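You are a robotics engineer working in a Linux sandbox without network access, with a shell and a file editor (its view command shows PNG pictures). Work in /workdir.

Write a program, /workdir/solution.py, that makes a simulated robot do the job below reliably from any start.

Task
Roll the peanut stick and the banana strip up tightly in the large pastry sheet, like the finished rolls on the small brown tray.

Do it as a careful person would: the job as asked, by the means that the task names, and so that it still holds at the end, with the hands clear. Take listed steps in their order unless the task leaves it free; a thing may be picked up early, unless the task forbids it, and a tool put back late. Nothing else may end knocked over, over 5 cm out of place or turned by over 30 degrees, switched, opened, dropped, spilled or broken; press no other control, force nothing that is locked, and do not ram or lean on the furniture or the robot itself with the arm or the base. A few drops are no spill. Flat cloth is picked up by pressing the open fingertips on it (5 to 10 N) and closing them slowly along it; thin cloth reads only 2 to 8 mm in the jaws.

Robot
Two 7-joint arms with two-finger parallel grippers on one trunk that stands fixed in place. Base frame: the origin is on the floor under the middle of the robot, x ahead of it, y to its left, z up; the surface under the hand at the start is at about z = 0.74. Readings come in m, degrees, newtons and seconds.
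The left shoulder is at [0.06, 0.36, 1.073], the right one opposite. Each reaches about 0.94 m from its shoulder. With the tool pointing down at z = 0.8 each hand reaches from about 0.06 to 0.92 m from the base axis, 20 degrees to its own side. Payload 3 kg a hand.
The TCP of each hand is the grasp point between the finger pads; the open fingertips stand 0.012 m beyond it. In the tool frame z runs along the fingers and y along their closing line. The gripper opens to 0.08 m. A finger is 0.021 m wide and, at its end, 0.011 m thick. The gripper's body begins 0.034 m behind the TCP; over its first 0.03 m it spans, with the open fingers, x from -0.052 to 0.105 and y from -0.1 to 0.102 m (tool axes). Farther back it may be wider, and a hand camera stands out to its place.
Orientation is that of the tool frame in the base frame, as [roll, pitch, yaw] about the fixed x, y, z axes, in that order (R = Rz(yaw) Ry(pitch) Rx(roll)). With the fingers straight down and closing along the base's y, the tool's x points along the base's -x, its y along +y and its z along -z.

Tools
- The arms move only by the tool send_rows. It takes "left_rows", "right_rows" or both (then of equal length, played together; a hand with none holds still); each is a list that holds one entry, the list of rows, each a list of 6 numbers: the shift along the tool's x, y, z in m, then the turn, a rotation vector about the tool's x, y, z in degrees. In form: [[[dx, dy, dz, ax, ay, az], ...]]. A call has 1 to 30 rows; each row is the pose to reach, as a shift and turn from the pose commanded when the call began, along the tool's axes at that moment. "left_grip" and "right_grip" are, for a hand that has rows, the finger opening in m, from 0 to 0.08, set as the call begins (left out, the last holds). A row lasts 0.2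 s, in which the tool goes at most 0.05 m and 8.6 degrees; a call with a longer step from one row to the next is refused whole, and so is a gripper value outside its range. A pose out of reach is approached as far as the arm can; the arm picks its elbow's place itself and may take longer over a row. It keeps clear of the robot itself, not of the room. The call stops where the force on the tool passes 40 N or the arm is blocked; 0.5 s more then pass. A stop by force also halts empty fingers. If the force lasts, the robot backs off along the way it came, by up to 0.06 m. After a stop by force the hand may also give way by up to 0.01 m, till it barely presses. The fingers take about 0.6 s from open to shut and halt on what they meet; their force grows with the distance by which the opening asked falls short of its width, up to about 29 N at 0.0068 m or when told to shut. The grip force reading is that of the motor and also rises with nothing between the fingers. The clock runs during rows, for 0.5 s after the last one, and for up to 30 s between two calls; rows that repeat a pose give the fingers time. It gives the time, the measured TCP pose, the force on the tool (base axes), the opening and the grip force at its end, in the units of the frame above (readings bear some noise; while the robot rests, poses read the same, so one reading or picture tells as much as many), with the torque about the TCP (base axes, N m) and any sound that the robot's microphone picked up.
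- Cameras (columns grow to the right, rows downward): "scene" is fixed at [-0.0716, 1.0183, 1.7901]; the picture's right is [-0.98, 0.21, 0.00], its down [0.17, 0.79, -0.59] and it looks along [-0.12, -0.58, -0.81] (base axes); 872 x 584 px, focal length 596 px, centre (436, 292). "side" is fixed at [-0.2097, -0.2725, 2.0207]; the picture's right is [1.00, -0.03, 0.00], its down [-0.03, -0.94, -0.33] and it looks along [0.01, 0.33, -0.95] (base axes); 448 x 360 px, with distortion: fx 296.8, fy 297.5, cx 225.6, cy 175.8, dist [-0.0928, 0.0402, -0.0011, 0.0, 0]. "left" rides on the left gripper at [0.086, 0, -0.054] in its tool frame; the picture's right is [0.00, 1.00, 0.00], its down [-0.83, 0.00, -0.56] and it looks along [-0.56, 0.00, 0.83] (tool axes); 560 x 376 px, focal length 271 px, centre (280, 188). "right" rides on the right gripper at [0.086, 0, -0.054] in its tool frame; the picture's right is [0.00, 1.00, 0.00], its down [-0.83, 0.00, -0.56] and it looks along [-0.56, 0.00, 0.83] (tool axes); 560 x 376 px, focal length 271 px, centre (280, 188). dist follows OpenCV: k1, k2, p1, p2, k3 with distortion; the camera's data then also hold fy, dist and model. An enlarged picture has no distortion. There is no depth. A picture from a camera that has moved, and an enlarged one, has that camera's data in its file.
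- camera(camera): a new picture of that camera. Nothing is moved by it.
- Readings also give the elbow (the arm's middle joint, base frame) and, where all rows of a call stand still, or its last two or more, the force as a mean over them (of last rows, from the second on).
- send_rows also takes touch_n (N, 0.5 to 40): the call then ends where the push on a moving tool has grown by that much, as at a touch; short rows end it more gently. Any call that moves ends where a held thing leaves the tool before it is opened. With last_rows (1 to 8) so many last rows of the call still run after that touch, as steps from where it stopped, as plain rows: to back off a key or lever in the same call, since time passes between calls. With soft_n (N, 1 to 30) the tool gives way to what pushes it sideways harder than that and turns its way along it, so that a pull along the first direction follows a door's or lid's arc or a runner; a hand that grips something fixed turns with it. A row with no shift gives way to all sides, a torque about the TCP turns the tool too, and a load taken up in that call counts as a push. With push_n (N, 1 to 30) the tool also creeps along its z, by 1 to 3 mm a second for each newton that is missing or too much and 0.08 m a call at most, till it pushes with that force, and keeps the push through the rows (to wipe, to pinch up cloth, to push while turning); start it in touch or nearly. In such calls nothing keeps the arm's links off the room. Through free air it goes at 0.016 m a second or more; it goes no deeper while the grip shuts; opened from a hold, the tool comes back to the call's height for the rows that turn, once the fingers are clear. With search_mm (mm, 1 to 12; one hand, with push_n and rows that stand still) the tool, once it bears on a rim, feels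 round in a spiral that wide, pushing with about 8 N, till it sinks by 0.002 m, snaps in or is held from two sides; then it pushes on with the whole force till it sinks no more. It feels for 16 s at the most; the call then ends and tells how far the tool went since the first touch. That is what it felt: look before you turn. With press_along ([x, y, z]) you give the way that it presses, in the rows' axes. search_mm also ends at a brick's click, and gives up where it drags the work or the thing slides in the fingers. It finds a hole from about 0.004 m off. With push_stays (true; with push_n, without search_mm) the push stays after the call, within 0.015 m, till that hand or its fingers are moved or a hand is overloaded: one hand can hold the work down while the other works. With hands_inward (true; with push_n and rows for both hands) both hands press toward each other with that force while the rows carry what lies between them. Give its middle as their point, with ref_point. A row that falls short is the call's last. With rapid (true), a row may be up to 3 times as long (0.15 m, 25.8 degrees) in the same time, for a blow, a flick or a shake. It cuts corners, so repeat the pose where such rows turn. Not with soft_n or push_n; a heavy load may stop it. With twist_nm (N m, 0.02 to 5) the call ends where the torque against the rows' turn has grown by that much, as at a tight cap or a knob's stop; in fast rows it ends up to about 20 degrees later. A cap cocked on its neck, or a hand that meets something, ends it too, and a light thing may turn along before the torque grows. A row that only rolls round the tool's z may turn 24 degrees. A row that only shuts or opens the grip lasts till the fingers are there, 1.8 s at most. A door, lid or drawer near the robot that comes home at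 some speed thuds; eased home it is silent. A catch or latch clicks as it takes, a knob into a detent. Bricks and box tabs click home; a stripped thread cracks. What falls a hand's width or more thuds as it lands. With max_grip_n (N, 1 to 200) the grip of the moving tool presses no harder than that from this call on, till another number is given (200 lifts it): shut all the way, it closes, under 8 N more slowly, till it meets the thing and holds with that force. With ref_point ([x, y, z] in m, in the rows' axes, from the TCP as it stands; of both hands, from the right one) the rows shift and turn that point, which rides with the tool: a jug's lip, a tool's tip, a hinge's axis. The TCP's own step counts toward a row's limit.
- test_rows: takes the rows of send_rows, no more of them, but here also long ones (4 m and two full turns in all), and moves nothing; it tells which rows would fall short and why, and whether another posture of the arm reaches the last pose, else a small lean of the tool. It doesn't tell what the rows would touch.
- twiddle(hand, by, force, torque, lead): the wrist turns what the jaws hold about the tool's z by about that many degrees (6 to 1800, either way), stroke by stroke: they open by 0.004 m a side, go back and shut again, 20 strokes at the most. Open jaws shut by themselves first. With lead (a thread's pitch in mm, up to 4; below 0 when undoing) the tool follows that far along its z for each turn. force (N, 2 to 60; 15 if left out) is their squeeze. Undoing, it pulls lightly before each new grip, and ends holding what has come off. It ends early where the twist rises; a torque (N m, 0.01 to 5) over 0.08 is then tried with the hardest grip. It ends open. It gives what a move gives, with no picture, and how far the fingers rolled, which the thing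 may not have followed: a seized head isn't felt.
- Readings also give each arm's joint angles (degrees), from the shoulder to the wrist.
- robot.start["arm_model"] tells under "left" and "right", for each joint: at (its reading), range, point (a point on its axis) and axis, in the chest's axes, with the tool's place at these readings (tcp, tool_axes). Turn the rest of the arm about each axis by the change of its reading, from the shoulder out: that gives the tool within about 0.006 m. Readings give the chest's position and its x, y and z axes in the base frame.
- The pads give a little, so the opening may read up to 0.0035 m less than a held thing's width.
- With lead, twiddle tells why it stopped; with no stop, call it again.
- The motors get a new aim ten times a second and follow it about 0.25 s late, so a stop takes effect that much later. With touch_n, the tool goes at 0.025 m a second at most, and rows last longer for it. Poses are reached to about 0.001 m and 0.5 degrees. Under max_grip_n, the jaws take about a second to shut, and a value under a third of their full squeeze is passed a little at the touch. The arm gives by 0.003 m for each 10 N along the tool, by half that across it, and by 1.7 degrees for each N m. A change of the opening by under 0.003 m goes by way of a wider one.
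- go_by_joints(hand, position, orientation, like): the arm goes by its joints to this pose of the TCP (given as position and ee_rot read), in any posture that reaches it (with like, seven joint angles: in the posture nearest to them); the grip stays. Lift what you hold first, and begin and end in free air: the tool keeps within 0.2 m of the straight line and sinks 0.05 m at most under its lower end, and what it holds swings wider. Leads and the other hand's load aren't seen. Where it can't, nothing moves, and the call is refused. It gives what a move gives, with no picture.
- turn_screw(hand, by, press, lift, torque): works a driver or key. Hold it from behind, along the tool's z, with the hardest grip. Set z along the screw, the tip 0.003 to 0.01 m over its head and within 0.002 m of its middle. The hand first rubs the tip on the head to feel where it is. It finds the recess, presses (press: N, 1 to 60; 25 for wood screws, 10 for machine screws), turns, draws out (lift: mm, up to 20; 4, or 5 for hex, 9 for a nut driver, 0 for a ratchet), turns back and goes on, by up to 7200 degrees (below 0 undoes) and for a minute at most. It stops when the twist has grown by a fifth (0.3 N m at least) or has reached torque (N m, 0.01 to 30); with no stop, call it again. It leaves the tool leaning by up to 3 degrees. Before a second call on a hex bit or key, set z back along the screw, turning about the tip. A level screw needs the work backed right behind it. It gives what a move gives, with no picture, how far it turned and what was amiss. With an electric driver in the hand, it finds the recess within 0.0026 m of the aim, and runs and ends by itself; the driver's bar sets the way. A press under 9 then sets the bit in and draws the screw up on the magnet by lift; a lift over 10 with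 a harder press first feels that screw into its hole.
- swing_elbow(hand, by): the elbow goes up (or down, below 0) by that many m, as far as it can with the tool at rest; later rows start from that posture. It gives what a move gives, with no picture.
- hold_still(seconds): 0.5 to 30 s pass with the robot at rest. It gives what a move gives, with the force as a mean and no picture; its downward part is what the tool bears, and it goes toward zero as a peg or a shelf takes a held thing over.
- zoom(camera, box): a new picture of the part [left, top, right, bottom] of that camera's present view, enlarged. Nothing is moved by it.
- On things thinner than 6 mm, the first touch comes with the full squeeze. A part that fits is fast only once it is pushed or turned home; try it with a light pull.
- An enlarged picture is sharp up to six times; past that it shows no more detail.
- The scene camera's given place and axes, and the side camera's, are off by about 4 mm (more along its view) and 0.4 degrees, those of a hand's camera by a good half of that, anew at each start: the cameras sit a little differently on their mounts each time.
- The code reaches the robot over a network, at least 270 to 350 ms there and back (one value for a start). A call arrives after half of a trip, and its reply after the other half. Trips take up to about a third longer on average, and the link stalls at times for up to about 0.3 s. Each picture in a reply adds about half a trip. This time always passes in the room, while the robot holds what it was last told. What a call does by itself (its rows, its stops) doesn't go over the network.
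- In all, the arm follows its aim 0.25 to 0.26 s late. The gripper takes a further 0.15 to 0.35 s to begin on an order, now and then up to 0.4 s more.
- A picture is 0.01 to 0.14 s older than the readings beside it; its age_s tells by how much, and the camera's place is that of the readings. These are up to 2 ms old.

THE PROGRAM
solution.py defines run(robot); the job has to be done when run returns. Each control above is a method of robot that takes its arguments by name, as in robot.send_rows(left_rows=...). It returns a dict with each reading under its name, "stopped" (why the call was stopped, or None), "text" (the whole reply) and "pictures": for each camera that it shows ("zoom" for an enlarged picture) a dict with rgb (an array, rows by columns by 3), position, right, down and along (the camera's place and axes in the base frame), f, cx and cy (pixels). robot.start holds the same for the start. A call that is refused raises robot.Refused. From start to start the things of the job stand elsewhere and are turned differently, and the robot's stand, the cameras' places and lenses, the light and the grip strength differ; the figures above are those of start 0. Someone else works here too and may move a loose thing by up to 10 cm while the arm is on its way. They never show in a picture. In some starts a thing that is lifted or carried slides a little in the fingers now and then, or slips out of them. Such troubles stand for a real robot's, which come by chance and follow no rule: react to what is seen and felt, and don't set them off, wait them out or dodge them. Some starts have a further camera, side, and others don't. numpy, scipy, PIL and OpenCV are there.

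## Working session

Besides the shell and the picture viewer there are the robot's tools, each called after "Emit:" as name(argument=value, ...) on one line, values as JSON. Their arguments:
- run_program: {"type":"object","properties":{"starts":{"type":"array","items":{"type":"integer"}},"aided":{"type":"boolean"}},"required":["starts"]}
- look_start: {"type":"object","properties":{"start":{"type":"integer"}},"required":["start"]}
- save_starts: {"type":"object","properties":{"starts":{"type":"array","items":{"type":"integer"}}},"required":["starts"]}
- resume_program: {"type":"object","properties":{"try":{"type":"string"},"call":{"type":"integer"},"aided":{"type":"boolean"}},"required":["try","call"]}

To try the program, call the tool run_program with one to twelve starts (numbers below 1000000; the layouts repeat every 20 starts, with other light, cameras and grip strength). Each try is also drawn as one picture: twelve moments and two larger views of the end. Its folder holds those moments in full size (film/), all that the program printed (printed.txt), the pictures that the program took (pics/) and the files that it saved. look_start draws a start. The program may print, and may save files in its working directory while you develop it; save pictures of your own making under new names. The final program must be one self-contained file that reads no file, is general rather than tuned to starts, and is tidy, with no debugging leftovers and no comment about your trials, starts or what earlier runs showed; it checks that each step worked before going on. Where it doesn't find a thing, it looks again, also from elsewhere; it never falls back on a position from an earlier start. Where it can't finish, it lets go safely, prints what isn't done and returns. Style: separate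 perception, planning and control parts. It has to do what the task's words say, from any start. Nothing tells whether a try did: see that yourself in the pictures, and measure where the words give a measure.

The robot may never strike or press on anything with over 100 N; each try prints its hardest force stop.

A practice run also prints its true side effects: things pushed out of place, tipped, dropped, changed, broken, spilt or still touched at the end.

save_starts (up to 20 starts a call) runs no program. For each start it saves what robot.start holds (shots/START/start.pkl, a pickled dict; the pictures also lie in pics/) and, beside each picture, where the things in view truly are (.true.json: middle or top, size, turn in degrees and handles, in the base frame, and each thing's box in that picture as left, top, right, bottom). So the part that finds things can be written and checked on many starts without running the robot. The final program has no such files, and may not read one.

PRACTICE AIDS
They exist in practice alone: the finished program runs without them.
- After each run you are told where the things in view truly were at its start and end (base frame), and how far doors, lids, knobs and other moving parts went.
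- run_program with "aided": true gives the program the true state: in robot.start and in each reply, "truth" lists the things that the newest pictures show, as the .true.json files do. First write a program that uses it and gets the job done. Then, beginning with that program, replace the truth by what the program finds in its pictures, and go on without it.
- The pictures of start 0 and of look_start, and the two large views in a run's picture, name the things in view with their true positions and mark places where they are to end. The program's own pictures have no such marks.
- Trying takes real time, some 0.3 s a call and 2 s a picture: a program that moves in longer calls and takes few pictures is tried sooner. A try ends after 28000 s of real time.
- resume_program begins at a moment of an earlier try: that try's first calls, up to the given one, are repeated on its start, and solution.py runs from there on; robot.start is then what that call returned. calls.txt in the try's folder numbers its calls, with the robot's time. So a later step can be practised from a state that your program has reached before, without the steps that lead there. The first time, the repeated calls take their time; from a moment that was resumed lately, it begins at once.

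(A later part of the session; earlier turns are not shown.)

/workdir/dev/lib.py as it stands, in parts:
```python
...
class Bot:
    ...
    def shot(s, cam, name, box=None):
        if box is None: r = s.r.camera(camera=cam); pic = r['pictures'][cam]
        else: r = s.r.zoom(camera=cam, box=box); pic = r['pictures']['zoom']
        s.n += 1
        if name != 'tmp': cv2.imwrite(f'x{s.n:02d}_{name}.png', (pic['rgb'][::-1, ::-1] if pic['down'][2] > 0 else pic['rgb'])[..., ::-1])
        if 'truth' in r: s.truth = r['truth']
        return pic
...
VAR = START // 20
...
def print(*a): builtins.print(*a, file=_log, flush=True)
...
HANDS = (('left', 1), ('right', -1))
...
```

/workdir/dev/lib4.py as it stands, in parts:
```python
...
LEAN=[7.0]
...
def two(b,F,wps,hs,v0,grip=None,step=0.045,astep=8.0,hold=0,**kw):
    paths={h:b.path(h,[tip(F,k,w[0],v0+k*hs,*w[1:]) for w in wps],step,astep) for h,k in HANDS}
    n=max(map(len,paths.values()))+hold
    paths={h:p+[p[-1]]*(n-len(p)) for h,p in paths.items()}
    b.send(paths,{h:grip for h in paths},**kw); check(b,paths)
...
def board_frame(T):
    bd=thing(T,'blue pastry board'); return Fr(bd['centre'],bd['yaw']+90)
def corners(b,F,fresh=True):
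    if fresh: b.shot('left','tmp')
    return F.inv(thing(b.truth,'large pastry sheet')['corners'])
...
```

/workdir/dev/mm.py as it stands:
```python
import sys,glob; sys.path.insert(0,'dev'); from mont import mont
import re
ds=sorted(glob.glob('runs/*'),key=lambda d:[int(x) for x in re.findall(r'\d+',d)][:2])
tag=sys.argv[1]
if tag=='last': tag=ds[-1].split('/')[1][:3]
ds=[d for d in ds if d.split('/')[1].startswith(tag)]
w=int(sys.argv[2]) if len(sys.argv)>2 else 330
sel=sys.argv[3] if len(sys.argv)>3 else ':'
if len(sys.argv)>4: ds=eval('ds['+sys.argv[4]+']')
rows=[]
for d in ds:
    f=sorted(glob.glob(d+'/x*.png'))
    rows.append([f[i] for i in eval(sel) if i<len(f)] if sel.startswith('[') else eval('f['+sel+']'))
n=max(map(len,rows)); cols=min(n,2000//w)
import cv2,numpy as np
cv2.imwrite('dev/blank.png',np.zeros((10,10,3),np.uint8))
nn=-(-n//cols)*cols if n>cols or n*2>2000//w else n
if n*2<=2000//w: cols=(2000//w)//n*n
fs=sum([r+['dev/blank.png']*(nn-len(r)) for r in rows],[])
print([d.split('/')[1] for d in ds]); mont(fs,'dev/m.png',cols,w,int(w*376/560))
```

```bash
cd /workdir; python3 dev/mm.py last 330 ; for d in $(ls -d runs/015* | sort -V); do echo $d; cut -c1-200 $d/log.txt | grep -v "right p\|low \|up "; done
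```

```text
['015_start8', '015_start28', '015_start48', '015_start68', '015_start88', '015_start108']
runs/015_start8
[3] state w 0.0801 0.08 sheet [ 74.  74. -96. -96.] [0. 0. 0. 0.] sticks [ 23. -69.]
F [-2.4, -2.5, 5.7] [-0.8, -0.4, 2.5]
[22] state w 0.0 0.0 sheet [ 97. -73. -78.  91.] [0. 0. 0. 0.] sticks [ 23. -69.]
F [-4.3, -4.3, 12.2] [-1.8, 0.4, 5.2]
[35] state w 0.0 0.0 sheet [104. 108. -60. -65.] [0. 0. 0. 0.] sticks [ 23. -69.]
STOP stopped in row 11 (left hand): the arm was blocked (forearm on the other arm); the commanded pose is now the measured one
F [0.6, -1.1, 1.5] [0.7, -1.6, 2.3]
STOP stopped in row 3 (left hand): the arm was blocked (forearm on the other arm); the commanded pose is now the measured one
[45] state w 0.0 0.0 sheet [109. 112. -57. -60.] [0. 0. 0. 0.] sticks [ 23. -69.]
STOP stopped in row 1 (left hand): the arm was blocked (arm near the other arm); the commanded pose is now the measured one
F [-2.9, 0.8, 5.8] [-1.3, 0.6, 4.0]
squeeze 0.0308
over 0.0065744047619047535
[117] shut w 0.0015 0.0018 sheet [107. -48. -55. 105.] [13.  0.  0. 10.] sticks [42. 58.]
[122] over w 0.0015 0.0018 sheet [ 66. -48. -55.  66.] [5. 0. 0. 4.] sticks [40. 56.]
[132] state w 0.0801 0.0071 sheet [ 68. -48. -55.  68.] [8. 0. 0. 7.] sticks [40. 57.]
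F [4.7, -0.7, 6.6] [3.3, 1.1, 5.0]
[148] state w 0.0 0.0 sheet [   5.   -1. -116. -119.] [7. 8. 0. 0.] sticks [-26.  -8.]
F [4.3, -0.5, 5.9] [1.5, -1.1, 4.8]
[156] state w 0.0 0.0 sheet [   5.   -1. -116. -119.] [7. 8. 0. 0.] sticks [-26.  -9.]
F [2.6, 2.0, 6.6] [-0.5, -1.0, 10.3]
[163] state w 0.0 0.0 sheet [   5.   -1. -116. -119.] [7. 8. 0. 0.] sticks [-26.  -9.]
F [2.4, 0.5, 4.8] [-2.1, -2.0, 11.2]
over 0.007008982035928139
[185] shut w 0.0012 0.0015 sheet [   5.   -1. -108. -108.] [ 7.  8.  9. 12.] sticks [-26.  -9.]
[194] over w 0.0012 0.0015 sheet [ 27.  25. -37. -35.] [34. 29.  6.  8.] sticks [-25.  -8.]
[199] f2 w 0.0092 0.007 sheet [ 24.  18. -37. -36.] [0. 0. 5. 6.] sticks [-25.  -8.]
squeeze 0.0333
STOP stopped in row 13 (right hand): the held thing left the tool; the commanded pose is now the measured one
[226] end w 0.0795 0.0802 sheet [-133. -222. -255. -181.] [-744. -748. -709. -753.] sticks [-180. -224.]
runs/015_start28
[3] state w 0.08 0.08 sheet [ 74.  74. -96. -96.] [0. 0. 0. 0.] sticks [ 23. -69.]
F [-6.2, -0.7, 9.2] [1.3, 0.3, 5.1]
[22] state w 0.0 0.0 sheet [ 91. -78. -83.  86.] [0. 0. 0. 0.] sticks [ 23. -69.]
STOP stopped in row 25 (left hand): the arm was blocked; the commanded pose is now the measured one
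F [-1.0, -0.7, 2.1] [-10.5, -3.4, 20.1]
[36] state w 0.0 0.0 sheet [108. -59. -67. 100.] [0. 0. 0. 0.] sticks [ 23. -69.]
F [-1.7, -4.9, 9.9] [0.1, -0.9, 2.7]
[48] state w 0.0 0.0 sheet [117. -51. -57. 110.] [0. 0. 0. 0.] sticks [ 23. -69.]
STOP stopped in row 3 (right hand): the arm was blocked (forearm on the other arm); the commanded pose is now the measured one
F [-6.8, -1.7, 11.3] [-5.0, 3.0, 10.7]
STOP stopped in row 1 (left hand): the arm was blocked (forearm on the other arm); the commanded pose is now the measured one
ERR right [ 0.6  3.4 -2.7] t: 59.1 left_position: [0.5825, 0.0246, 0.7701] left_ee_rot: [-179.7, 6.6, 90.1] left_force: [0.4, 0.7, 0.0] left_torque: [-0.02, -0.01, 0.01] left_grip_width: 0.0 left_grip
squeeze 0.0308
over 0.008035714285714278
ERR left [ 3.7  2.4 -0.5] t: 102.9 left_position: [0.6003, 0.0294, 0.8133] left_ee_rot: [-165.0, 6.6, 91.6] left_force: [-0.7, 0.4, 0.0] left_torque: [0.02, -0.01, -0.03] left_grip_width: 0.0388 left_
ERR right [-1.4 -5.9  2.6] t: 102.9 left_position: [0.6003, 0.0294, 0.8133] left_ee_rot: [-165.0, 6.6, 91.6] left_force: [-0.7, 0.4, 0.0] left_torque: [0.02, -0.01, -0.03] left_grip_width: 0.0388 left
ERR left [-4.1 -1.5  0.1] t: 107.5 left_position: [0.5823, 0.0255, 0.7769] left_ee_rot: [-164.9, 6.9, 92.0] left_force: [0.1, -0.5, 0.4] left_torque: [-0.02, 0.03, 0.0] left_grip_width: 0.0388 left_gr
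ERR right [ 2.5  3.5 -0.2] t: 107.5 left_position: [0.5823, 0.0255, 0.7769] left_ee_rot: [-164.9, 6.9, 92.0] left_force: [0.1, -0.5, 0.4] left_torque: [-0.02, 0.03, 0.0] left_grip_width: 0.0388 left_g
[116] shut w 0.0021 0.0017 sheet [107. -47. -52. 105.] [12.  0.  0. 11.] sticks [41. 57.]
[121] over w 0.002 0.0013 sheet [ 65.  66. -47. -52.] [8. 7. 0. 0.] sticks [39. 55.]
ERR left [ 4.7 -1.3  1.5] t: 130.3 left_position: [0.4647, 0.0557, 0.8307] left_ee_rot: [-179.7, 7.1, 90.4] left_force: [0.3, 0.6, -0.3] left_torque: [-0.03, 0.03, -0.04] left_grip_width: 0.0801 left_
[130] state w 0.0801 0.0071 sheet [ 66.  67. -47. -52.] [7. 4. 0. 0.] sticks [39. 56.]
F [4.7, -0.8, 6.9] [4.7, -0.2, 6.4]
[147] state w 0.0 0.0 sheet [  -2.   -4. -118. -120.] [ 7. 10.  0.  0.] sticks [-30. -14.]
over 0.00900887573964497
[160] shut w 0.0018 0.0017 sheet [  -2.   -5. -108. -108.] [ 7. 10. 13. 14.] sticks [-31. -14.]
[168] over w 0.0017 0.0016 sheet [ 20.  21. -38. -38.] [33. 35.  7.  8.] sticks [-28. -11.]
[174] f2 w 0.0072 0.0074 sheet [ 18.  16. -39. -39.] [ 0.  0. 11.  5.] sticks [-29. -11.]
ERR right [-2.1  2.9 -1.7] t: 178.6 left_position: [0.471, 0.1979, 0.8384] left_ee_rot: [179.8, 44.0, 89.7] left_force: [0.6, -0.8, 0.1] left_torque: [0.01, 0.0, 0.01] left_grip_width: 0.0802 left_gri
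squeeze 0.0341
ERR right [ 2.  -2.9  2. ] t: 187.7 left_position: [0.4711, 0.1979, 0.8384] left_ee_rot: [179.8, 44.0, 89.7] left_force: [-0.1, -1.0, -0.5] left_torque: [0.02, 0.0, -0.03] left_grip_width: 0.0802 left
[196] end w 0.0802 0.0798 sheet [55. 54. -5.  1.] [0. 0. 6. 4.] sticks [ 9. 26.]
runs/015_start48
[3] state w 0.0801 0.0799 sheet [ 74.  74. -96. -96.] [0. 0. 0. 0.] sticks [ 23. -69.]
F [-3.4, -0.4, 6.3] [-2.4, -0.2, 5.4]
[22] state w 0.0001 0.0 sheet [108. -60. -79.  89.] [0. 0. 0. 0.] sticks [ 23. -69.]
F [-5.3, 3.2, 13.2] [0.2, 0.0, 3.9]
[36] state w 0.0001 0.0 sheet [116. -51. -71.  96.] [0. 0. 0. 0.] sticks [ 23. -69.]
F [-4.2, 2.4, 9.2] [-6.1, -0.5, 12.3]
[47] state w 0.0001 0.0 sheet [119. -48. -66. 101.] [0. 0. 0. 0.] sticks [ 23. -69.]
F [-3.1, 2.4, 9.5] [-4.3, -1.4, 11.1]
squeeze 0.0307
over 0.0033192771084337297
[122] shut w 0.0017 0.0 sheet [107. -41. -63. 103.] [12.  0.  0.  0.] sticks [45. 61.]
[127] over w 0.0017 0.0 sheet [ 71. -41. -63.  76.] [5. 0. 0. 8.] sticks [43. 59.]
[136] state w 0.0797 0.0083 sheet [ 74. -41. -63.  77.] [8. 0. 0. 6.] sticks [43. 59.]
F [4.9, 0.2, 6.5] [5.0, -1.8, 6.8]
[153] state w 0.0 0.0 sheet [  22.   -1. -116. -119.] [6. 7. 0. 0.] sticks [-22.  -6.]
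F [4.4, 0.0, 6.8] [0.5, 0.3, 2.0]
[160] state w 0.0 0.0 sheet [  22.   -1. -116. -119.] [6. 7. 0. 0.] sticks [-22.  -6.]
F [2.0, 2.2, 5.0] [0.0, -0.5, 2.1]
[168] state w 0.0 0.0 sheet [  22.   -1. -116. -119.] [6. 7. 0. 0.] sticks [-22.  -6.]
F [3.1, 0.4, 4.8] [1.2, 0.2, 5.0]
over 0.007513636363636361
[189] shut w 0.0014 0.0015 sheet [  21.   -1. -106. -107.] [ 6.  7. 11. 14.] sticks [-22.  -6.]
[199] over w 0.0014 0.0017 sheet [ 39.  36. -32. -30.] [35. 31.  6.  7.] sticks [-19.  -3.]
[204] f2 w 0.0088 0.0071 sheet [ 38.  33. -32. -31.] [0. 1. 5. 6.] sticks [-19.  -3.]
squeeze 0.0338
STOP stopped in row 4 (right hand): the held thing left the tool; the commanded pose is now the measured one
[231] end w 0.0798 0.08 sheet [ 13.  30. -30. -24.] [ 9.  8. 11.  8.] sticks [-11.   5.]
runs/015_start68
[3] state w 0.08 0.0799 sheet [ 74.  74. -96. -96.] [0. 0. 0. 0.] sticks [ 23. -69.]
F [-1.7, -2.5, 8.1] [-6.9, -0.2, 9.5]
STOP stopped in row 1 (left hand): the arm was blocked (forearm on the other arm); the commanded pose is now the measured one
[22] state w 0.0 0.0 sheet [104. -64. -77.  93.] [0. 0. 0. 0.] sticks [ 23. -69.]
F [-0.2, -0.6, 1.4] [-2.5, -0.4, 5.1]
STOP stopped in row 1 (left hand): the arm was blocked (forearm on the other arm); the commanded pose is now the measured one
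[35] state w 0.0 0.0 sheet [118. -49. -68. 100.] [0. 0. 0. 0.] sticks [ 23. -69.]
STOP stopped in row 1 (left hand): the arm was blocked (arm near the other arm); the commanded pose is now the measured one
F [-5.8, 3.6, 10.5] [-0.8, 0.0, 3.6]
[45] state w 0.0 0.0 sheet [120. -47. -64. 103.] [0. 0. 0. 0.] sticks [ 23. -69.]
F [-0.4, 1.7, 9.0] [-0.8, 0.4, 2.1]
squeeze 0.0307
over 0.004569277108433731
[115] shut w 0.0016 0.0 sheet [106. -42. -60. 106.] [10.  0.  0.  0.] sticks [40. 56.]
[121] over w 0.0016 0.0 sheet [ 65. -42. -60.  95.] [ 4.  0.  0. 33.] sticks [38. 54.]
[131] state w 0.08 0.008 sheet [ 68. -42. -60. 108.] [7. 0. 0. 0.] sticks [38. 54.]
F [3.4, -0.2, 4.8] [1.5, 0.6, 4.1]
[148] state w 0.0 0.0 sheet [  46.   -3. -117. -120.] [0. 9. 0. 0.] sticks [-29. -13.]
F [2.4, 2.0, 5.8] [0.2, -1.1, 2.5]
[156] state w 0.0 0.0 sheet [  47.   -3. -117. -120.] [0. 9. 0. 0.] sticks [-29. -13.]
F [3.0, 1.5, 5.5] [-1.5, -4.1, 11.6]
[164] state w 0.0 0.0 sheet [  46.   -3. -117. -120.] [0. 9. 0. 0.] sticks [-29. -13.]
F [1.9, 2.3, 7.9] [0.0, -0.3, 0.9]
over 0.00847754491017963
[184] shut w 0.0013 0.0017 sheet [  45.   -3. -105. -108.] [ 0.  9. 10. 18.] sticks [-30. -13.]
[192] over w 0.0013 0.0017 sheet [ 44.  20. -41. -37.] [ 0. 29. 11.  6.] sticks [-27. -10.]
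[198] f2 w 0.0089 0.0074 sheet [ 44.  13. -43. -37.] [0. 3. 8. 5.] sticks [-28. -11.]
squeeze 0.0337
[225] end w 0.0799 0.0799 sheet [ -38.  -93. -137.  -80.] [11.  5. -9.  8.] sticks [-70. -53.]
runs/015_start88
[3] state w 0.0802 0.08 sheet [ 74.  74. -96. -96.] [0. 0. 0. 0.] sticks [ 23. -69.]
F [-1.3, 0.4, 3.7] [-6.3, 3.6, 12.9]
[22] state w 0.0 0.0002 sheet [ 90.  93. -76. -79.] [0. 0. 0. 0.] sticks [ 23. -69.]
F [-1.2, -2.1, 5.8] [-5.1, 3.6, 9.7]
[36] state w 0.0 0.0002 sheet [107. 109. -60. -61.] [0. 0. 0. 0.] sticks [ 23. -69.]
STOP stopped in row 10 (right hand): the arm was blocked (forearm on the other arm); the commanded pose is now the measured one
F [0.1, -0.7, 0.2] [-0.3, 0.1, 0.7]
[46] state w 0.0 0.0002 sheet [113. 112. -56. -55.] [0. 0. 0. 0.] sticks [ 23. -69.]
F [-4.8, 0.4, 5.6] [-1.1, -0.2, 3.0]
squeeze 0.0305
over 0.0075014970059880184
[116] shut w 0.0016 0.0015 sheet [105. 107. -49. -51.] [ 5. 13.  0.  0.] sticks [30. 46.]
[123] over w 0.0016 0.0015 sheet [ 55.  53. -49. -51.] [7. 9. 0. 0.] sticks [27. 44.]
squeeze 0.0335
[144] state w 0.0796 0.0072 sheet [ 57.  55. -49. -51.] [12.  7.  0.  0.] sticks [28. 45.]
F [4.5, 0.3, 9.4] [4.2, 0.0, 6.2]
[160] state w 0.0 0.0002 sheet [  -6. -102. -119.  -10.] [ 8.  0.  0. 11.] sticks [-35. -19.]
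F [4.2, -0.6, 5.5] [1.9, -0.1, 6.9]
[170] state w 0.0 0.0002 sheet [ -10.  -18. -114. -119.] [11.  8.  0.  0.] sticks [-40. -24.]
F [3.3, 2.4, 5.3] [1.1, 0.3, 4.2]
[178] state w 0.0 0.0002 sheet [ -10.  -18. -114. -119.] [11.  8.  0.  0.] sticks [-41. -24.]
F [3.6, 0.8, 4.9] [-1.6, -2.2, 8.9]
over 0.007981249999999995
[199] shut w 0.0013 0.0014 sheet [  -9.  -21. -106. -106.] [11.  8.  7. 12.] sticks [-41. -25.]
[206] over w 0.0013 0.0014 sheet [ -3.  -4. -54. -51.] [33. 28.  9.  5.] sticks [-41. -25.]
[211] f2 w 0.0084 0.009 sheet [  0.  -5. -54. -52.] [14.  7.  8.  3.] sticks [-41. -25.]
squeeze 0.0332
[227] end w 0.0804 0.0798 sheet [-14. -16. -57. -54.] [6. 2. 1. 5.] sticks [-43. -26.]
runs/015_start108
[3] state w 0.08 0.08 sheet [ 74.  74. -96. -96.] [0. 0. 0. 0.] sticks [ 23. -69.]
F [-4.9, 0.5, 6.6] [-1.5, 0.3, 5.2]
[22] state w 0.0001 0.0 sheet [101. -68. -80.  89.] [0. 0. 0. 0.] sticks [ 23. -69.]
F [-1.1, 0.6, 4.8] [-0.2, 0.1, 3.4]
[35] state w 0.0001 0.0 sheet [117. -50. -72.  96.] [0. 0. 0. 0.] sticks [ 23. -69.]
F [-4.9, 1.7, 7.5] [-4.3, 0.3, 7.1]
[46] state w 0.0001 0.0 sheet [120. -47. -67. 101.] [0. 0. 0. 0.] sticks [ 23. -69.]
F [0.6, 0.8, 7.7] [0.0, 0.2, 2.1]
squeeze 0.0311
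over 0.002948795180722885
[116] shut w 0.002 0.0001 sheet [105. -44. -64. 102.] [11.  0.  0.  0.] sticks [41. 58.]
[121] over w 0.0019 0.0001 sheet [ 64. -44. -64.  74.] [3. 0. 0. 4.] sticks [40. 56.]
[130] state w 0.0797 0.0079 sheet [ 68. -44. -64.  75.] [5. 0. 0. 0.] sticks [40. 56.]
F [4.0, 0.1, 7.3] [4.0, 0.3, 8.2]
[146] state w 0.0001 0.0004 sheet [  -1. -113. -120.   19.] [10.  0.  0.  1.] sticks [-22.  -6.]
F [3.3, 1.6, 5.4] [-3.3, -4.7, 14.9]
[154] state w 0.0001 0.0004 sheet [  -1. -114. -120.   19.] [10.  0.  0.  1.] sticks [-22.  -5.]
F [0.9, 2.3, 10.0] [0.1, 0.6, 1.2]
[162] state w 0.0001 0.0004 sheet [  20.   -1. -114. -119.] [ 1. 10.  0.  0.] sticks [-22.  -5.]
F [3.5, 1.3, 6.2] [0.9, -0.8, 5.3]
over 0.007042944785276062
[182] shut w 0.0014 0.0018 sheet [  19.   -2. -106. -108.] [ 1. 10. 10. 14.] sticks [-22.  -6.]
[191] over w 0.0014 0.0015 sheet [ 34.  36. -33. -30.] [22. 31. 10.  8.] sticks [-18.  -2.]
[196] f2 w 0.0084 0.007 sheet [ 40.  32. -35. -31.] [0. 1. 7. 7.] sticks [-18.  -2.]
squeeze 0.0338
[223] end w 0.0799 0.0797 sheet [ -32.  -51. -143. -145.] [ 7.  6. -6. -3.] sticks [-117. -134.]
```

View /workdir/dev/m.png

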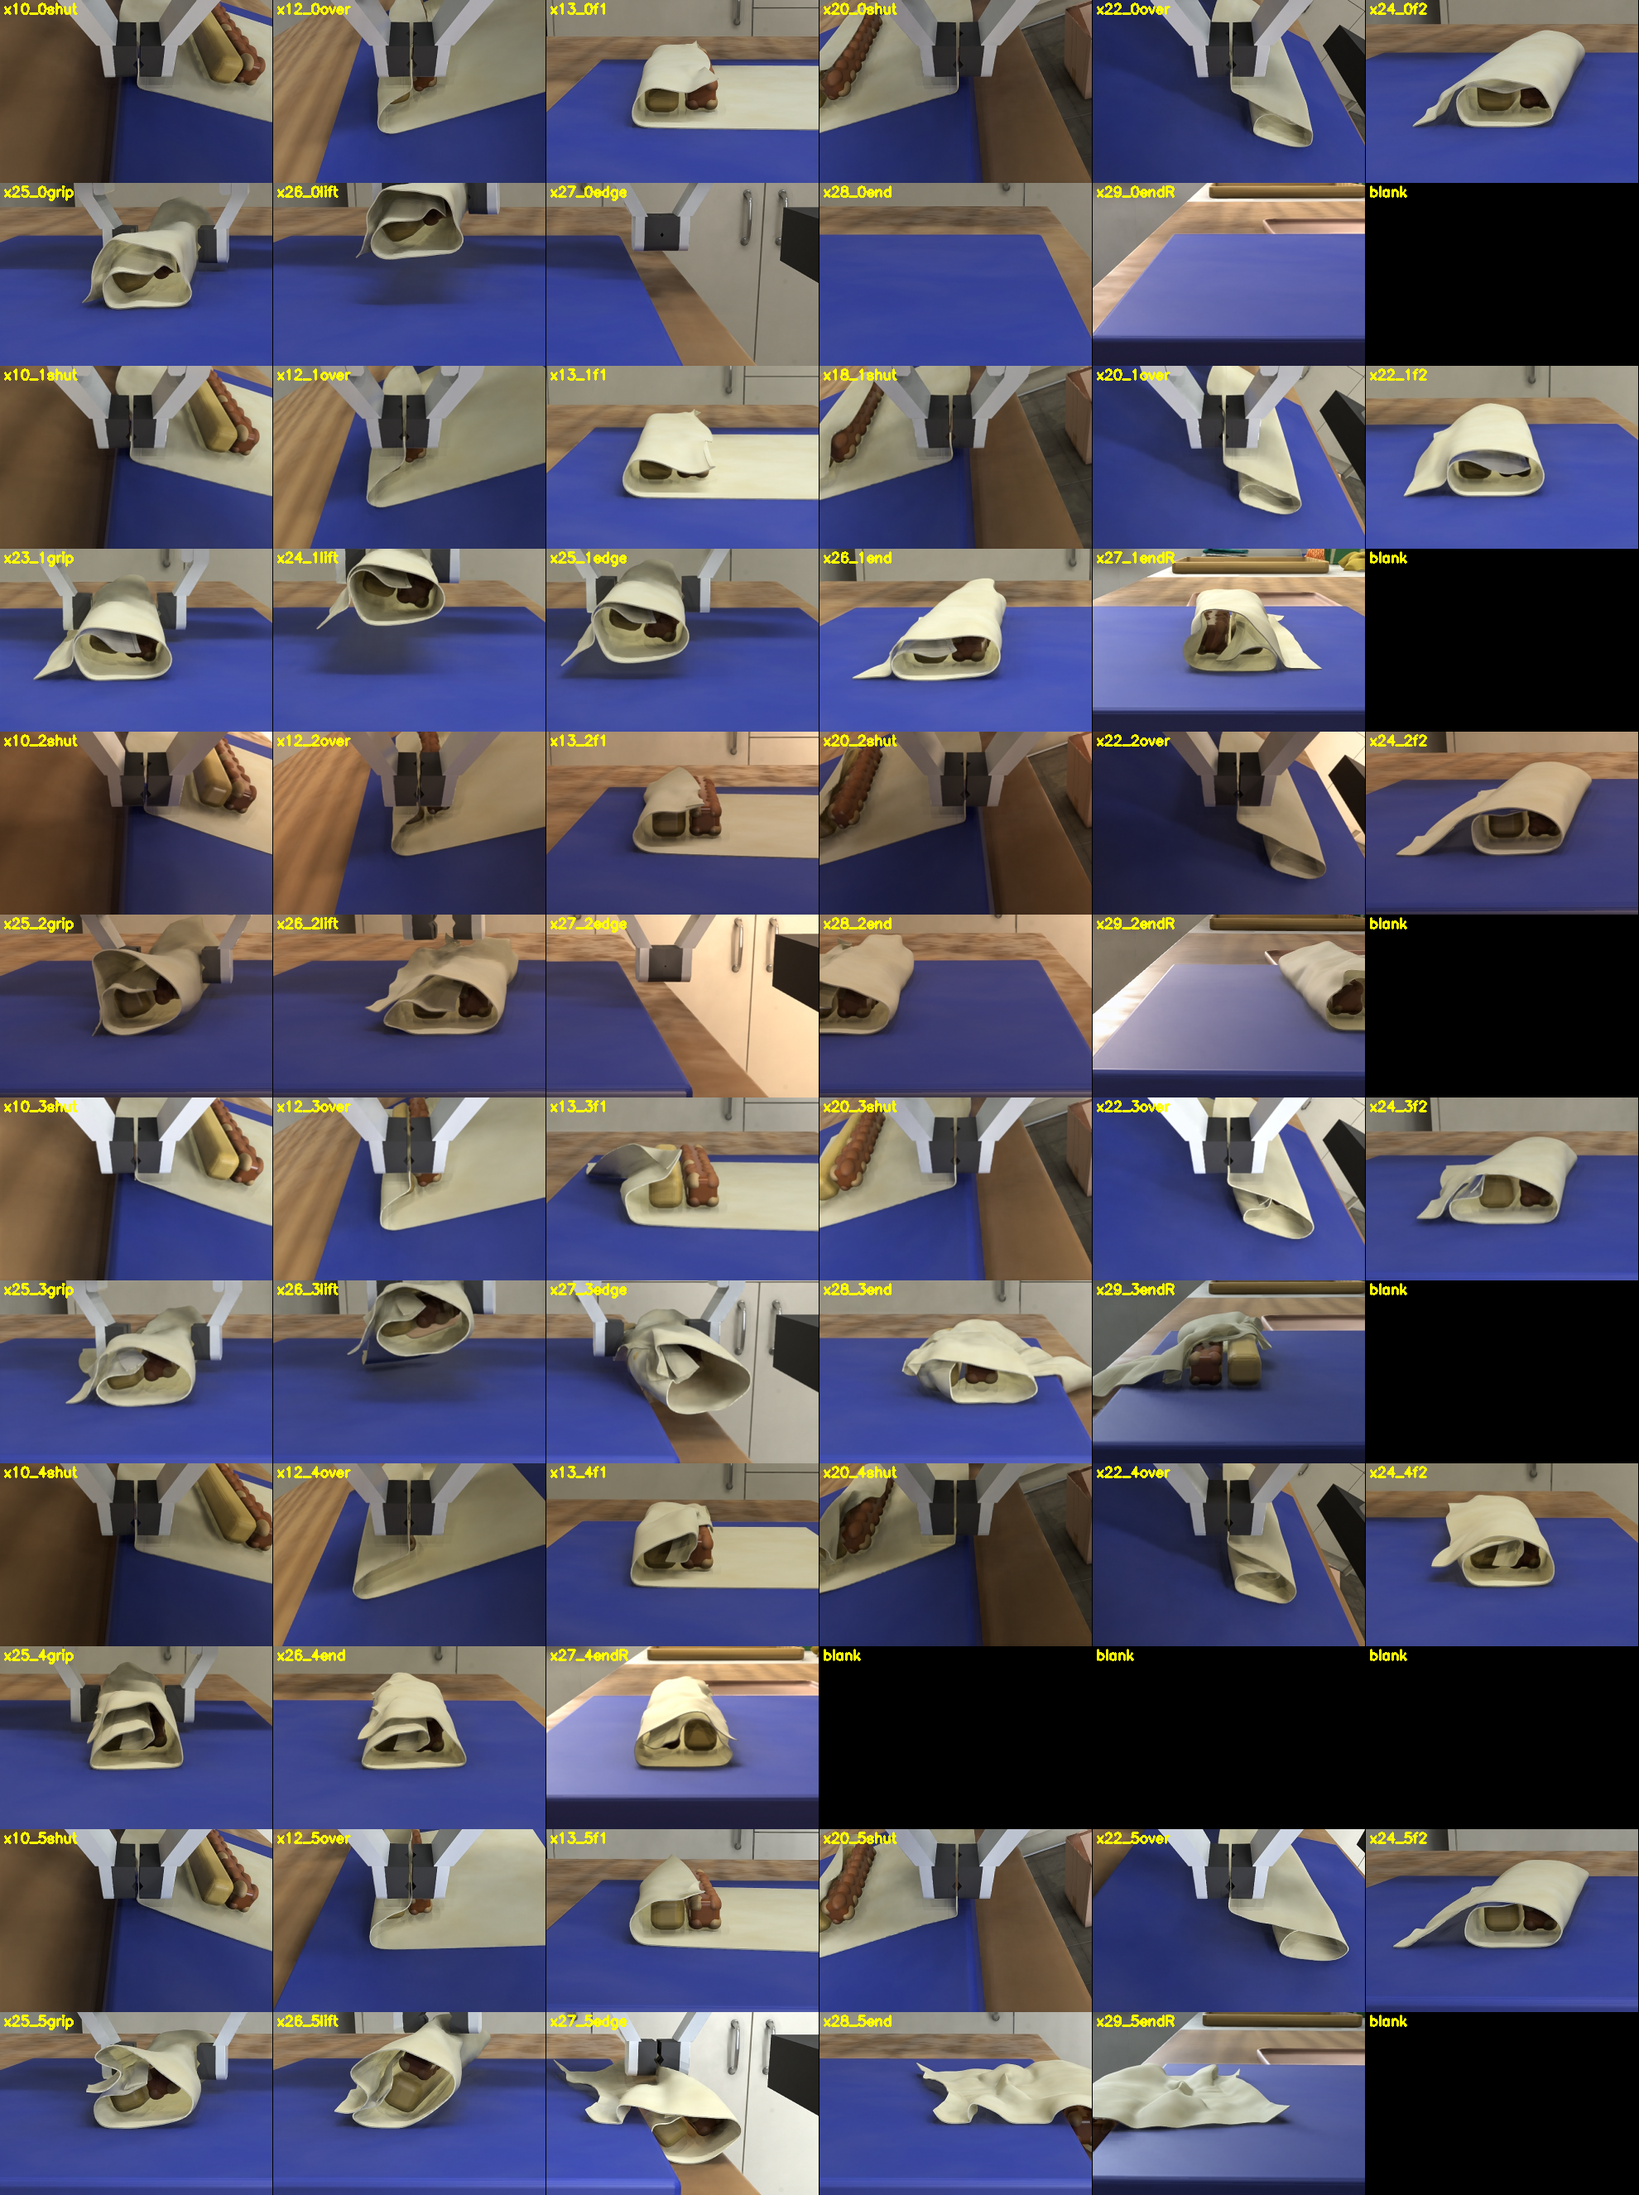

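```bash
cd /workdir; head -12 runs/015_start68/calls.txt | tr '\n' ';'; cat > dev/t1.py <<'E'
def run(robot):
    b = Bot(robot)
    for k,v in robot.start.items():
        if k not in ('pictures','truth','arm_model','text'): builtins.print(k,v)
    b.shot('scene','scene')
    try: b.shot('side','side')
    except Exception as e: builtins.print(e)
E
cat dev/lib.py dev/lib4.py dev/t1.py > solution.py
```

```text
1 3.2 s send_rows;2 3.5 s camera;3 6.1 s send_rows;4 7.5 s send_rows;5 9.5 s send_rows;6 16.4 s send_rows;7 20.6 s send_rows;8 21.5 s send_rows;9 21.9 s camera;10 23.9 s send_rows;11 26.1 s send_rows;12 28.1 s send_rows;
```

Emit:
resume_program(try="015_start68", call=8, aided=true)

```text
start 68: the program ran to its end; ended at 22 s after 2 calls; force stops 0; side effects: wr sheet is still touched; picture: runs/016_start68/film.png
truly, at the start (base frame, m): large pastry sheet middle [0.479, -0.05, 0.756]; peanut stick middle [0.513, 0.202, 0.752], turned -89.0 degrees; banana strip middle [0.421, 0.197, 0.748], turned -103.0 degrees; filling dish middle [0.536, 0.212, 0.745], turned -89.0 degrees; blue pastry board middle [0.49, -0.032, 0.748], turned -90.0 degrees; finished pastry roll middle [0.757, 0.069, 0.754], turned -54.0 degrees; small brown tray middle [0.782, 0.086, 0.751], turned -57.0 degrees; finished pastry roll middle [0.805, 0.101, 0.754], turned -61.0 degrees
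truly, at the end (base frame, m): large pastry sheet middle [0.5, -0.049, 0.756]; peanut stick middle [0.513, 0.202, 0.752], turned -89.0 degrees; banana strip middle [0.421, 0.197, 0.748], turned -103.0 degrees; blue pastry board middle [0.49, -0.032, 0.748], turned -90.0 degrees; finished pastry roll middle [0.757, 0.069, 0.754], turned -54.0 degrees; filling dish middle [0.536, 0.212, 0.745], turned -89.0 degrees; small brown tray middle [0.782, 0.086, 0.751], turned -57.0 degrees; finished pastry roll middle [0.805, 0.101, 0.754], turned -61.0 degrees
stopped stopped in row 1 (left hand): the arm was blocked (forearm on the other arm); the commanded pose is now the measured one
t 21.2
left_position [0.5851, 0.0218, 0.77]
left_ee_rot [180.0, 6.7, 90.4]
left_force [-0.7, -1.1, 4.2]
left_torque [-0.01, 0.01, 0.04]
left_grip_width 0.0
left_grip_force 31.4
left_joint angles [12.0, 41.7, 19.5, 111.0, -15.3, 26.7, -49.6]
left_elbow [0.3167, 0.2755, 1.2575]
right_position [0.585, -0.1189, 0.7701]
right_ee_rot [180.0, 6.8, -90.3]
right_force [-1.2, 1.6, 2.7]
right_torque [0.01, 0.05, -0.01]
right_grip_width 0.0
right_grip_force 31.6
right_joint angles [11.0, 35.1, 12.1, 121.3, -1.6, 21.8, -67.4]
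right_elbow [0.2956, -0.2972, 1.2847]
left joints allow a turn about the tool's z of [190.0, 0.0]
right joints allow a turn about the tool's z of [0.0, -180.0]
the left forearm leant on something, up to 14 N 
chest position [-0.0001, 0.0002, 1.073]
chest axes [[1.0, 0.0, 0.0002], [0.0, 1.0, 0.0], [-0.0002, 0.0, 1.0]]
stops so far 1
stopped in row 1 (left hand) the arm was blocked (forearm on the other arm); the commanded pose is now the measured one
```

```bash
cd /workdir; ls runs/016_start68; python3 - <<'E'
import cv2,glob,numpy as np
fs=sorted(glob.glob('runs/016_start68/x*.png')); ims=[cv2.imread(f) for f in fs]
ims=[cv2.resize(i,(int(i.shape[1]*700/i.shape[0]),700)) for i in ims]
cv2.imwrite('dev/m.png',np.hstack(ims))
E
```

```text
calls.txt
film
film.png
log.txt
pics
printed.txt
solution.py
x01_scene.png
x02_side.png
```

View /workdir/dev/m.png

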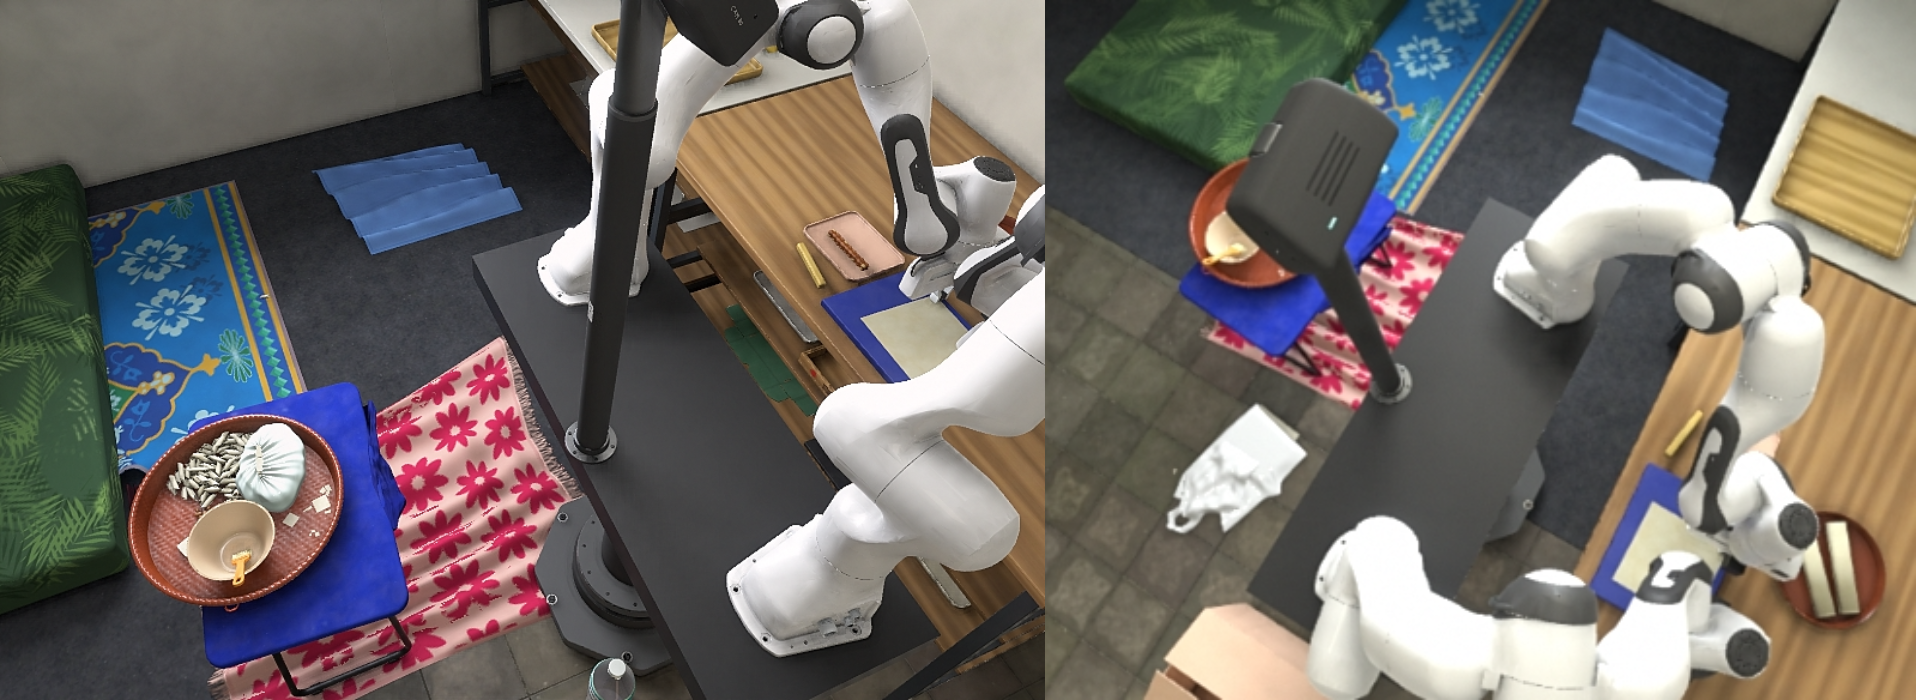

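```bash
cd /workdir; cat >> dev/lib4.py <<'E'
def fk(model,q):
    R=np.eye(3); t=np.zeros(3); pts=[]; axs=[]
    for p,a,q0,qi in zip(model['point'],model['axis'],model['at'],q):
        p=R@np.array(p)+t; a=R@np.array(a); pts.append(p); axs.append(a)
        Q=Rot.from_rotvec(a/np.linalg.norm(a)*np.radians(qi-q0)).as_matrix(); R=Q@R; t=Q@(t-p)+p
    return np.array(pts),np.array(axs),R@np.array(model['tcp'])+t
def bulges(model,l):
    out=[]
    for h,k in HANDS:
        P,A,tcp=fk(model[h],l[h+'_joint angles']); out.append(P[5]-k*0.09*A[5])
    return out
def gap(b):
    a,c=bulges(b.r.start['arm_model'],b.last); return round(float(np.linalg.norm(a-c)),3)
E
cat > dev/t2.py <<'E'
import pickle
s=pickle.load(open('shots/8/start.pkl','rb'))
l={'left_joint angles':[12.0, 41.7, 19.5, 111.0, -15.3, 26.7, -49.6],'right_joint angles':[11.0, 35.1, 12.1, 121.3, -1.6, 21.8, -67.4]}
for h in ('left','right'):
    P,A,t=fk(s['arm_model'][h],l[h+'_joint angles']); builtins.print(h,np.round(P[5],3),np.round(A[5],2),t+[0,0,1.073])
a,c=bulges(s['arm_model'],l); builtins.print(a,c,np.linalg.norm(a-c))
E
cat dev/lib.py dev/lib4.py dev/t2.py > /tmp/t.py; python3 /tmp/t.py; rm -f log.txt
cat > dev/e14.py <<'E'
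def run(robot):
    b = Bot(robot); T = robot.start['truth']; b.truth=T; F=board_frame(T); LEAN[0]=0
    c=corners(b,F,False); v0=c[:,1].mean(); hs=0.068
    def st(tag):
        l=b.last; print(tag,'gap',gap(b),'elbows',np.round(l['left_elbow'],2),np.round(l['right_elbow'],2),[k for k in l if 'lean' in k or 'short' in k],np.round(l['left_joint angles']),np.round(l['right_joint angles']))
    st('start')
    two(b,F,[(0,0.1)],0.12,v0); st('ready')
    by=-[0.06,0.12][VAR%2]
    for h,k in HANDS: b.last=robot.swing_elbow(hand=h,by=by); st('swing')
    two(b,F,[(0.0,0.03)],hs,v0); st('mid')
    two(b,F,[(0.1,0.03)],hs,v0); st('far')
    two(b,F,[(0.11,0.04,15)],hs,v0); st('far tilt')
    two(b,F,[(0.03,0.05,-25)],hs,v0); st('over')
    two(b,F,[(-0.09,0.03,0)],hs,v0); st('near')
    two(b,F,[(-0.11,0.03,-20)],hs,v0); st('near tilt')
    two(b,F,[(0.0,0.05,25)],hs,v0); st('over2')
    two(b,F,[(0.1,0.03)],hs,v0); st('far')
    b.shot('scene','scene')
E
cat dev/lib.py dev/lib4.py dev/e14.py > solution.py
```

```text
left [ 0.518  0.102 -0.104] [ 0.64  0.76 -0.09] [0.58504485 0.02166724 0.76974551]
right [ 0.504 -0.177 -0.102] [-0.38  0.92  0.11] [ 0.58488933 -0.11934977  0.76939227]
[ 0.4596347   0.03366299 -0.09631776] [ 0.46941168 -0.09419554 -0.09215835] 0.12829923227994225
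```

Emit:
run_program(starts=[10,30,11,31,26], aided=true)

```text
start 10: the program ran to its end; ended at 22 s after 12 calls; force stops 0; side effects: none; picture: runs/017_start10/film.png
truly, at the start (base frame, m): large pastry sheet middle [0.479, -0.05, 0.755]; peanut stick middle [0.4, 0.232, 0.748], turned -69.0 degrees; banana strip middle [0.694, 0.234, 0.748], turned 42.0 degrees; finished pastry roll middle [0.766, -0.048, 0.754], turned -89.0 degrees; small brown tray middle [0.797, -0.049, 0.751], turned -92.0 degrees; blue pastry board middle [0.526, -0.041, 0.748], turned -86.0 degrees; finished pastry roll middle [0.824, -0.051, 0.754], turned -96.0 degrees; filling dish middle [0.535, 0.21, 0.745], turned -90.0 degrees
truly, at the end (base frame, m): large pastry sheet middle [0.479, -0.05, 0.755]; peanut stick middle [0.4, 0.232, 0.748], turned -69.0 degrees; banana strip middle [0.694, 0.234, 0.748], turned 42.0 degrees; blue pastry board middle [0.526, -0.041, 0.748], turned -86.0 degrees; finished pastry roll middle [0.766, -0.048, 0.754], turned -89.0 degrees; small brown tray middle [0.797, -0.049, 0.751], turned -92.0 degrees; finished pastry roll middle [0.824, -0.051, 0.754], turned -96.0 degrees; filling dish middle [0.535, 0.21, 0.745], turned -90.0 degrees

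start 30: the program ran to its end; ended at 22 s after 12 calls; force stops 0; side effects: none; picture: runs/017_start30/film.png
truly, at the start (base frame, m): large pastry sheet middle [0.479, -0.05, 0.755]; peanut stick middle [0.4, 0.232, 0.748], turned -69.0 degrees; banana strip middle [0.694, 0.234, 0.748], turned 42.0 degrees; finished pastry roll middle [0.766, -0.048, 0.754], turned -89.0 degrees; small brown tray middle [0.797, -0.049, 0.751], turned -92.0 degrees; blue pastry board middle [0.526, -0.041, 0.748], turned -86.0 degrees; finished pastry roll middle [0.824, -0.051, 0.754], turned -96.0 degrees; filling dish middle [0.535, 0.21, 0.745], turned -90.0 degrees
truly, at the end (base frame, m): large pastry sheet middle [0.479, -0.05, 0.755]; peanut stick middle [0.4, 0.232, 0.748], turned -69.0 degrees; banana strip middle [0.694, 0.234, 0.748], turned 42.0 degrees; blue pastry board middle [0.526, -0.041, 0.748], turned -86.0 degrees; finished pastry roll middle [0.766, -0.048, 0.754], turned -89.0 degrees; small brown tray middle [0.797, -0.049, 0.751], turned -92.0 degrees; finished pastry roll middle [0.824, -0.051, 0.754], turned -96.0 degrees; filling dish middle [0.535, 0.21, 0.745], turned -90.0 degrees

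start 11: the program ran to its end; ended at 25 s after 12 calls; force stops 0; side effects: none; picture: runs/017_start11/film.png
truly, at the start (base frame, m): large pastry sheet middle [0.329, 0.0, 0.756]; peanut stick middle [0.268, 0.223, 0.748], turned -97.0 degrees; banana strip middle [0.525, 0.34, 0.748], turned -92.0 degrees; finished pastry roll middle [0.6, 0.015, 0.754], turned -99.0 degrees; blue pastry board middle [0.363, 0.007, 0.748], turned -90.0 degrees; small brown tray middle [0.63, 0.009, 0.751], turned -102.0 degrees; finished pastry roll middle [0.657, 0.003, 0.754], turned -106.0 degrees; filling dish middle [0.385, 0.26, 0.745], turned -90.0 degrees
truly, at the end (base frame, m): large pastry sheet middle [0.329, 0.0, 0.756]; peanut stick middle [0.268, 0.223, 0.748], turned -97.0 degrees; banana strip middle [0.525, 0.34, 0.748], turned -92.0 degrees; blue pastry board middle [0.363, 0.007, 0.748], turned -90.0 degrees; finished pastry roll middle [0.6, 0.015, 0.754], turned -99.0 degrees; small brown tray middle [0.63, 0.009, 0.751], turned -102.0 degrees; finished pastry roll middle [0.657, 0.003, 0.754], turned -106.0 degrees; filling dish middle [0.385, 0.26, 0.745], turned -90.0 degrees; peanut roll pack middle [0.553, -0.35, 0.514], turned -88.0 degrees; peanut brittle pack middle [0.635, -0.35, 0.514], turned -91.0 degrees; snack tray middle [0.635, -0.35, 0.506], turned -90.0 degrees

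start 31: the program ran to its end; ended at 30 s after 12 calls; force stops 0; side effects: none; picture: runs/017_start31/film.png
truly, at the start (base frame, m): large pastry sheet middle [0.329, 0.0, 0.756]; peanut stick middle [0.268, 0.223, 0.748], turned -97.0 degrees; banana strip middle [0.525, 0.34, 0.748], turned -92.0 degrees; finished pastry roll middle [0.6, 0.015, 0.754], turned -99.0 degrees; blue pastry board middle [0.363, 0.007, 0.748], turned -90.0 degrees; small brown tray middle [0.63, 0.009, 0.751], turned -102.0 degrees; finished pastry roll middle [0.657, 0.003, 0.754], turned -106.0 degrees; filling dish middle [0.385, 0.26, 0.745], turned -90.0 degrees
truly, at the end (base frame, m): large pastry sheet middle [0.329, 0.0, 0.756]; peanut stick middle [0.268, 0.223, 0.748], turned -97.0 degrees; banana strip middle [0.525, 0.34, 0.748], turned -92.0 degrees; blue pastry board middle [0.363, 0.007, 0.748], turned -90.0 degrees; finished pastry roll middle [0.6, 0.015, 0.754], turned -99.0 degrees; small brown tray middle [0.63, 0.009, 0.751], turned -102.0 degrees; finished pastry roll middle [0.657, 0.003, 0.754], turned -106.0 degrees; filling dish middle [0.385, 0.26, 0.745], turned -90.0 degrees

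start 26: the program ran to its end; ended at 23 s after 12 calls; force stops 0; side effects: none; picture: runs/017_start26/film.png
truly, at the start (base frame, m): large pastry sheet middle [0.479, -0.15, 0.756]; peanut stick middle [0.402, 0.085, 0.748], turned -73.0 degrees; banana strip middle [0.563, 0.11, 0.752], turned -90.0 degrees; blue pastry board middle [0.512, -0.154, 0.748], turned -98.0 degrees; filling dish middle [0.535, 0.11, 0.745], turned -90.0 degrees; finished pastry roll middle [0.751, 0.022, 0.754], turned -81.0 degrees
truly, at the end (base frame, m): large pastry sheet middle [0.479, -0.15, 0.756]; peanut stick middle [0.402, 0.085, 0.748], turned -73.0 degrees; banana strip middle [0.563, 0.11, 0.752], turned -90.0 degrees; blue pastry board middle [0.512, -0.154, 0.748], turned -98.0 degrees; finished pastry roll middle [0.751, 0.022, 0.754], turned -81.0 degrees; small brown tray middle [0.781, 0.025, 0.751], turned -84.0 degrees; finished pastry roll middle [0.808, 0.028, 0.754], turned -88.0 degrees; filling dish middle [0.535, 0.11, 0.745], turned -90.0 degrees
```

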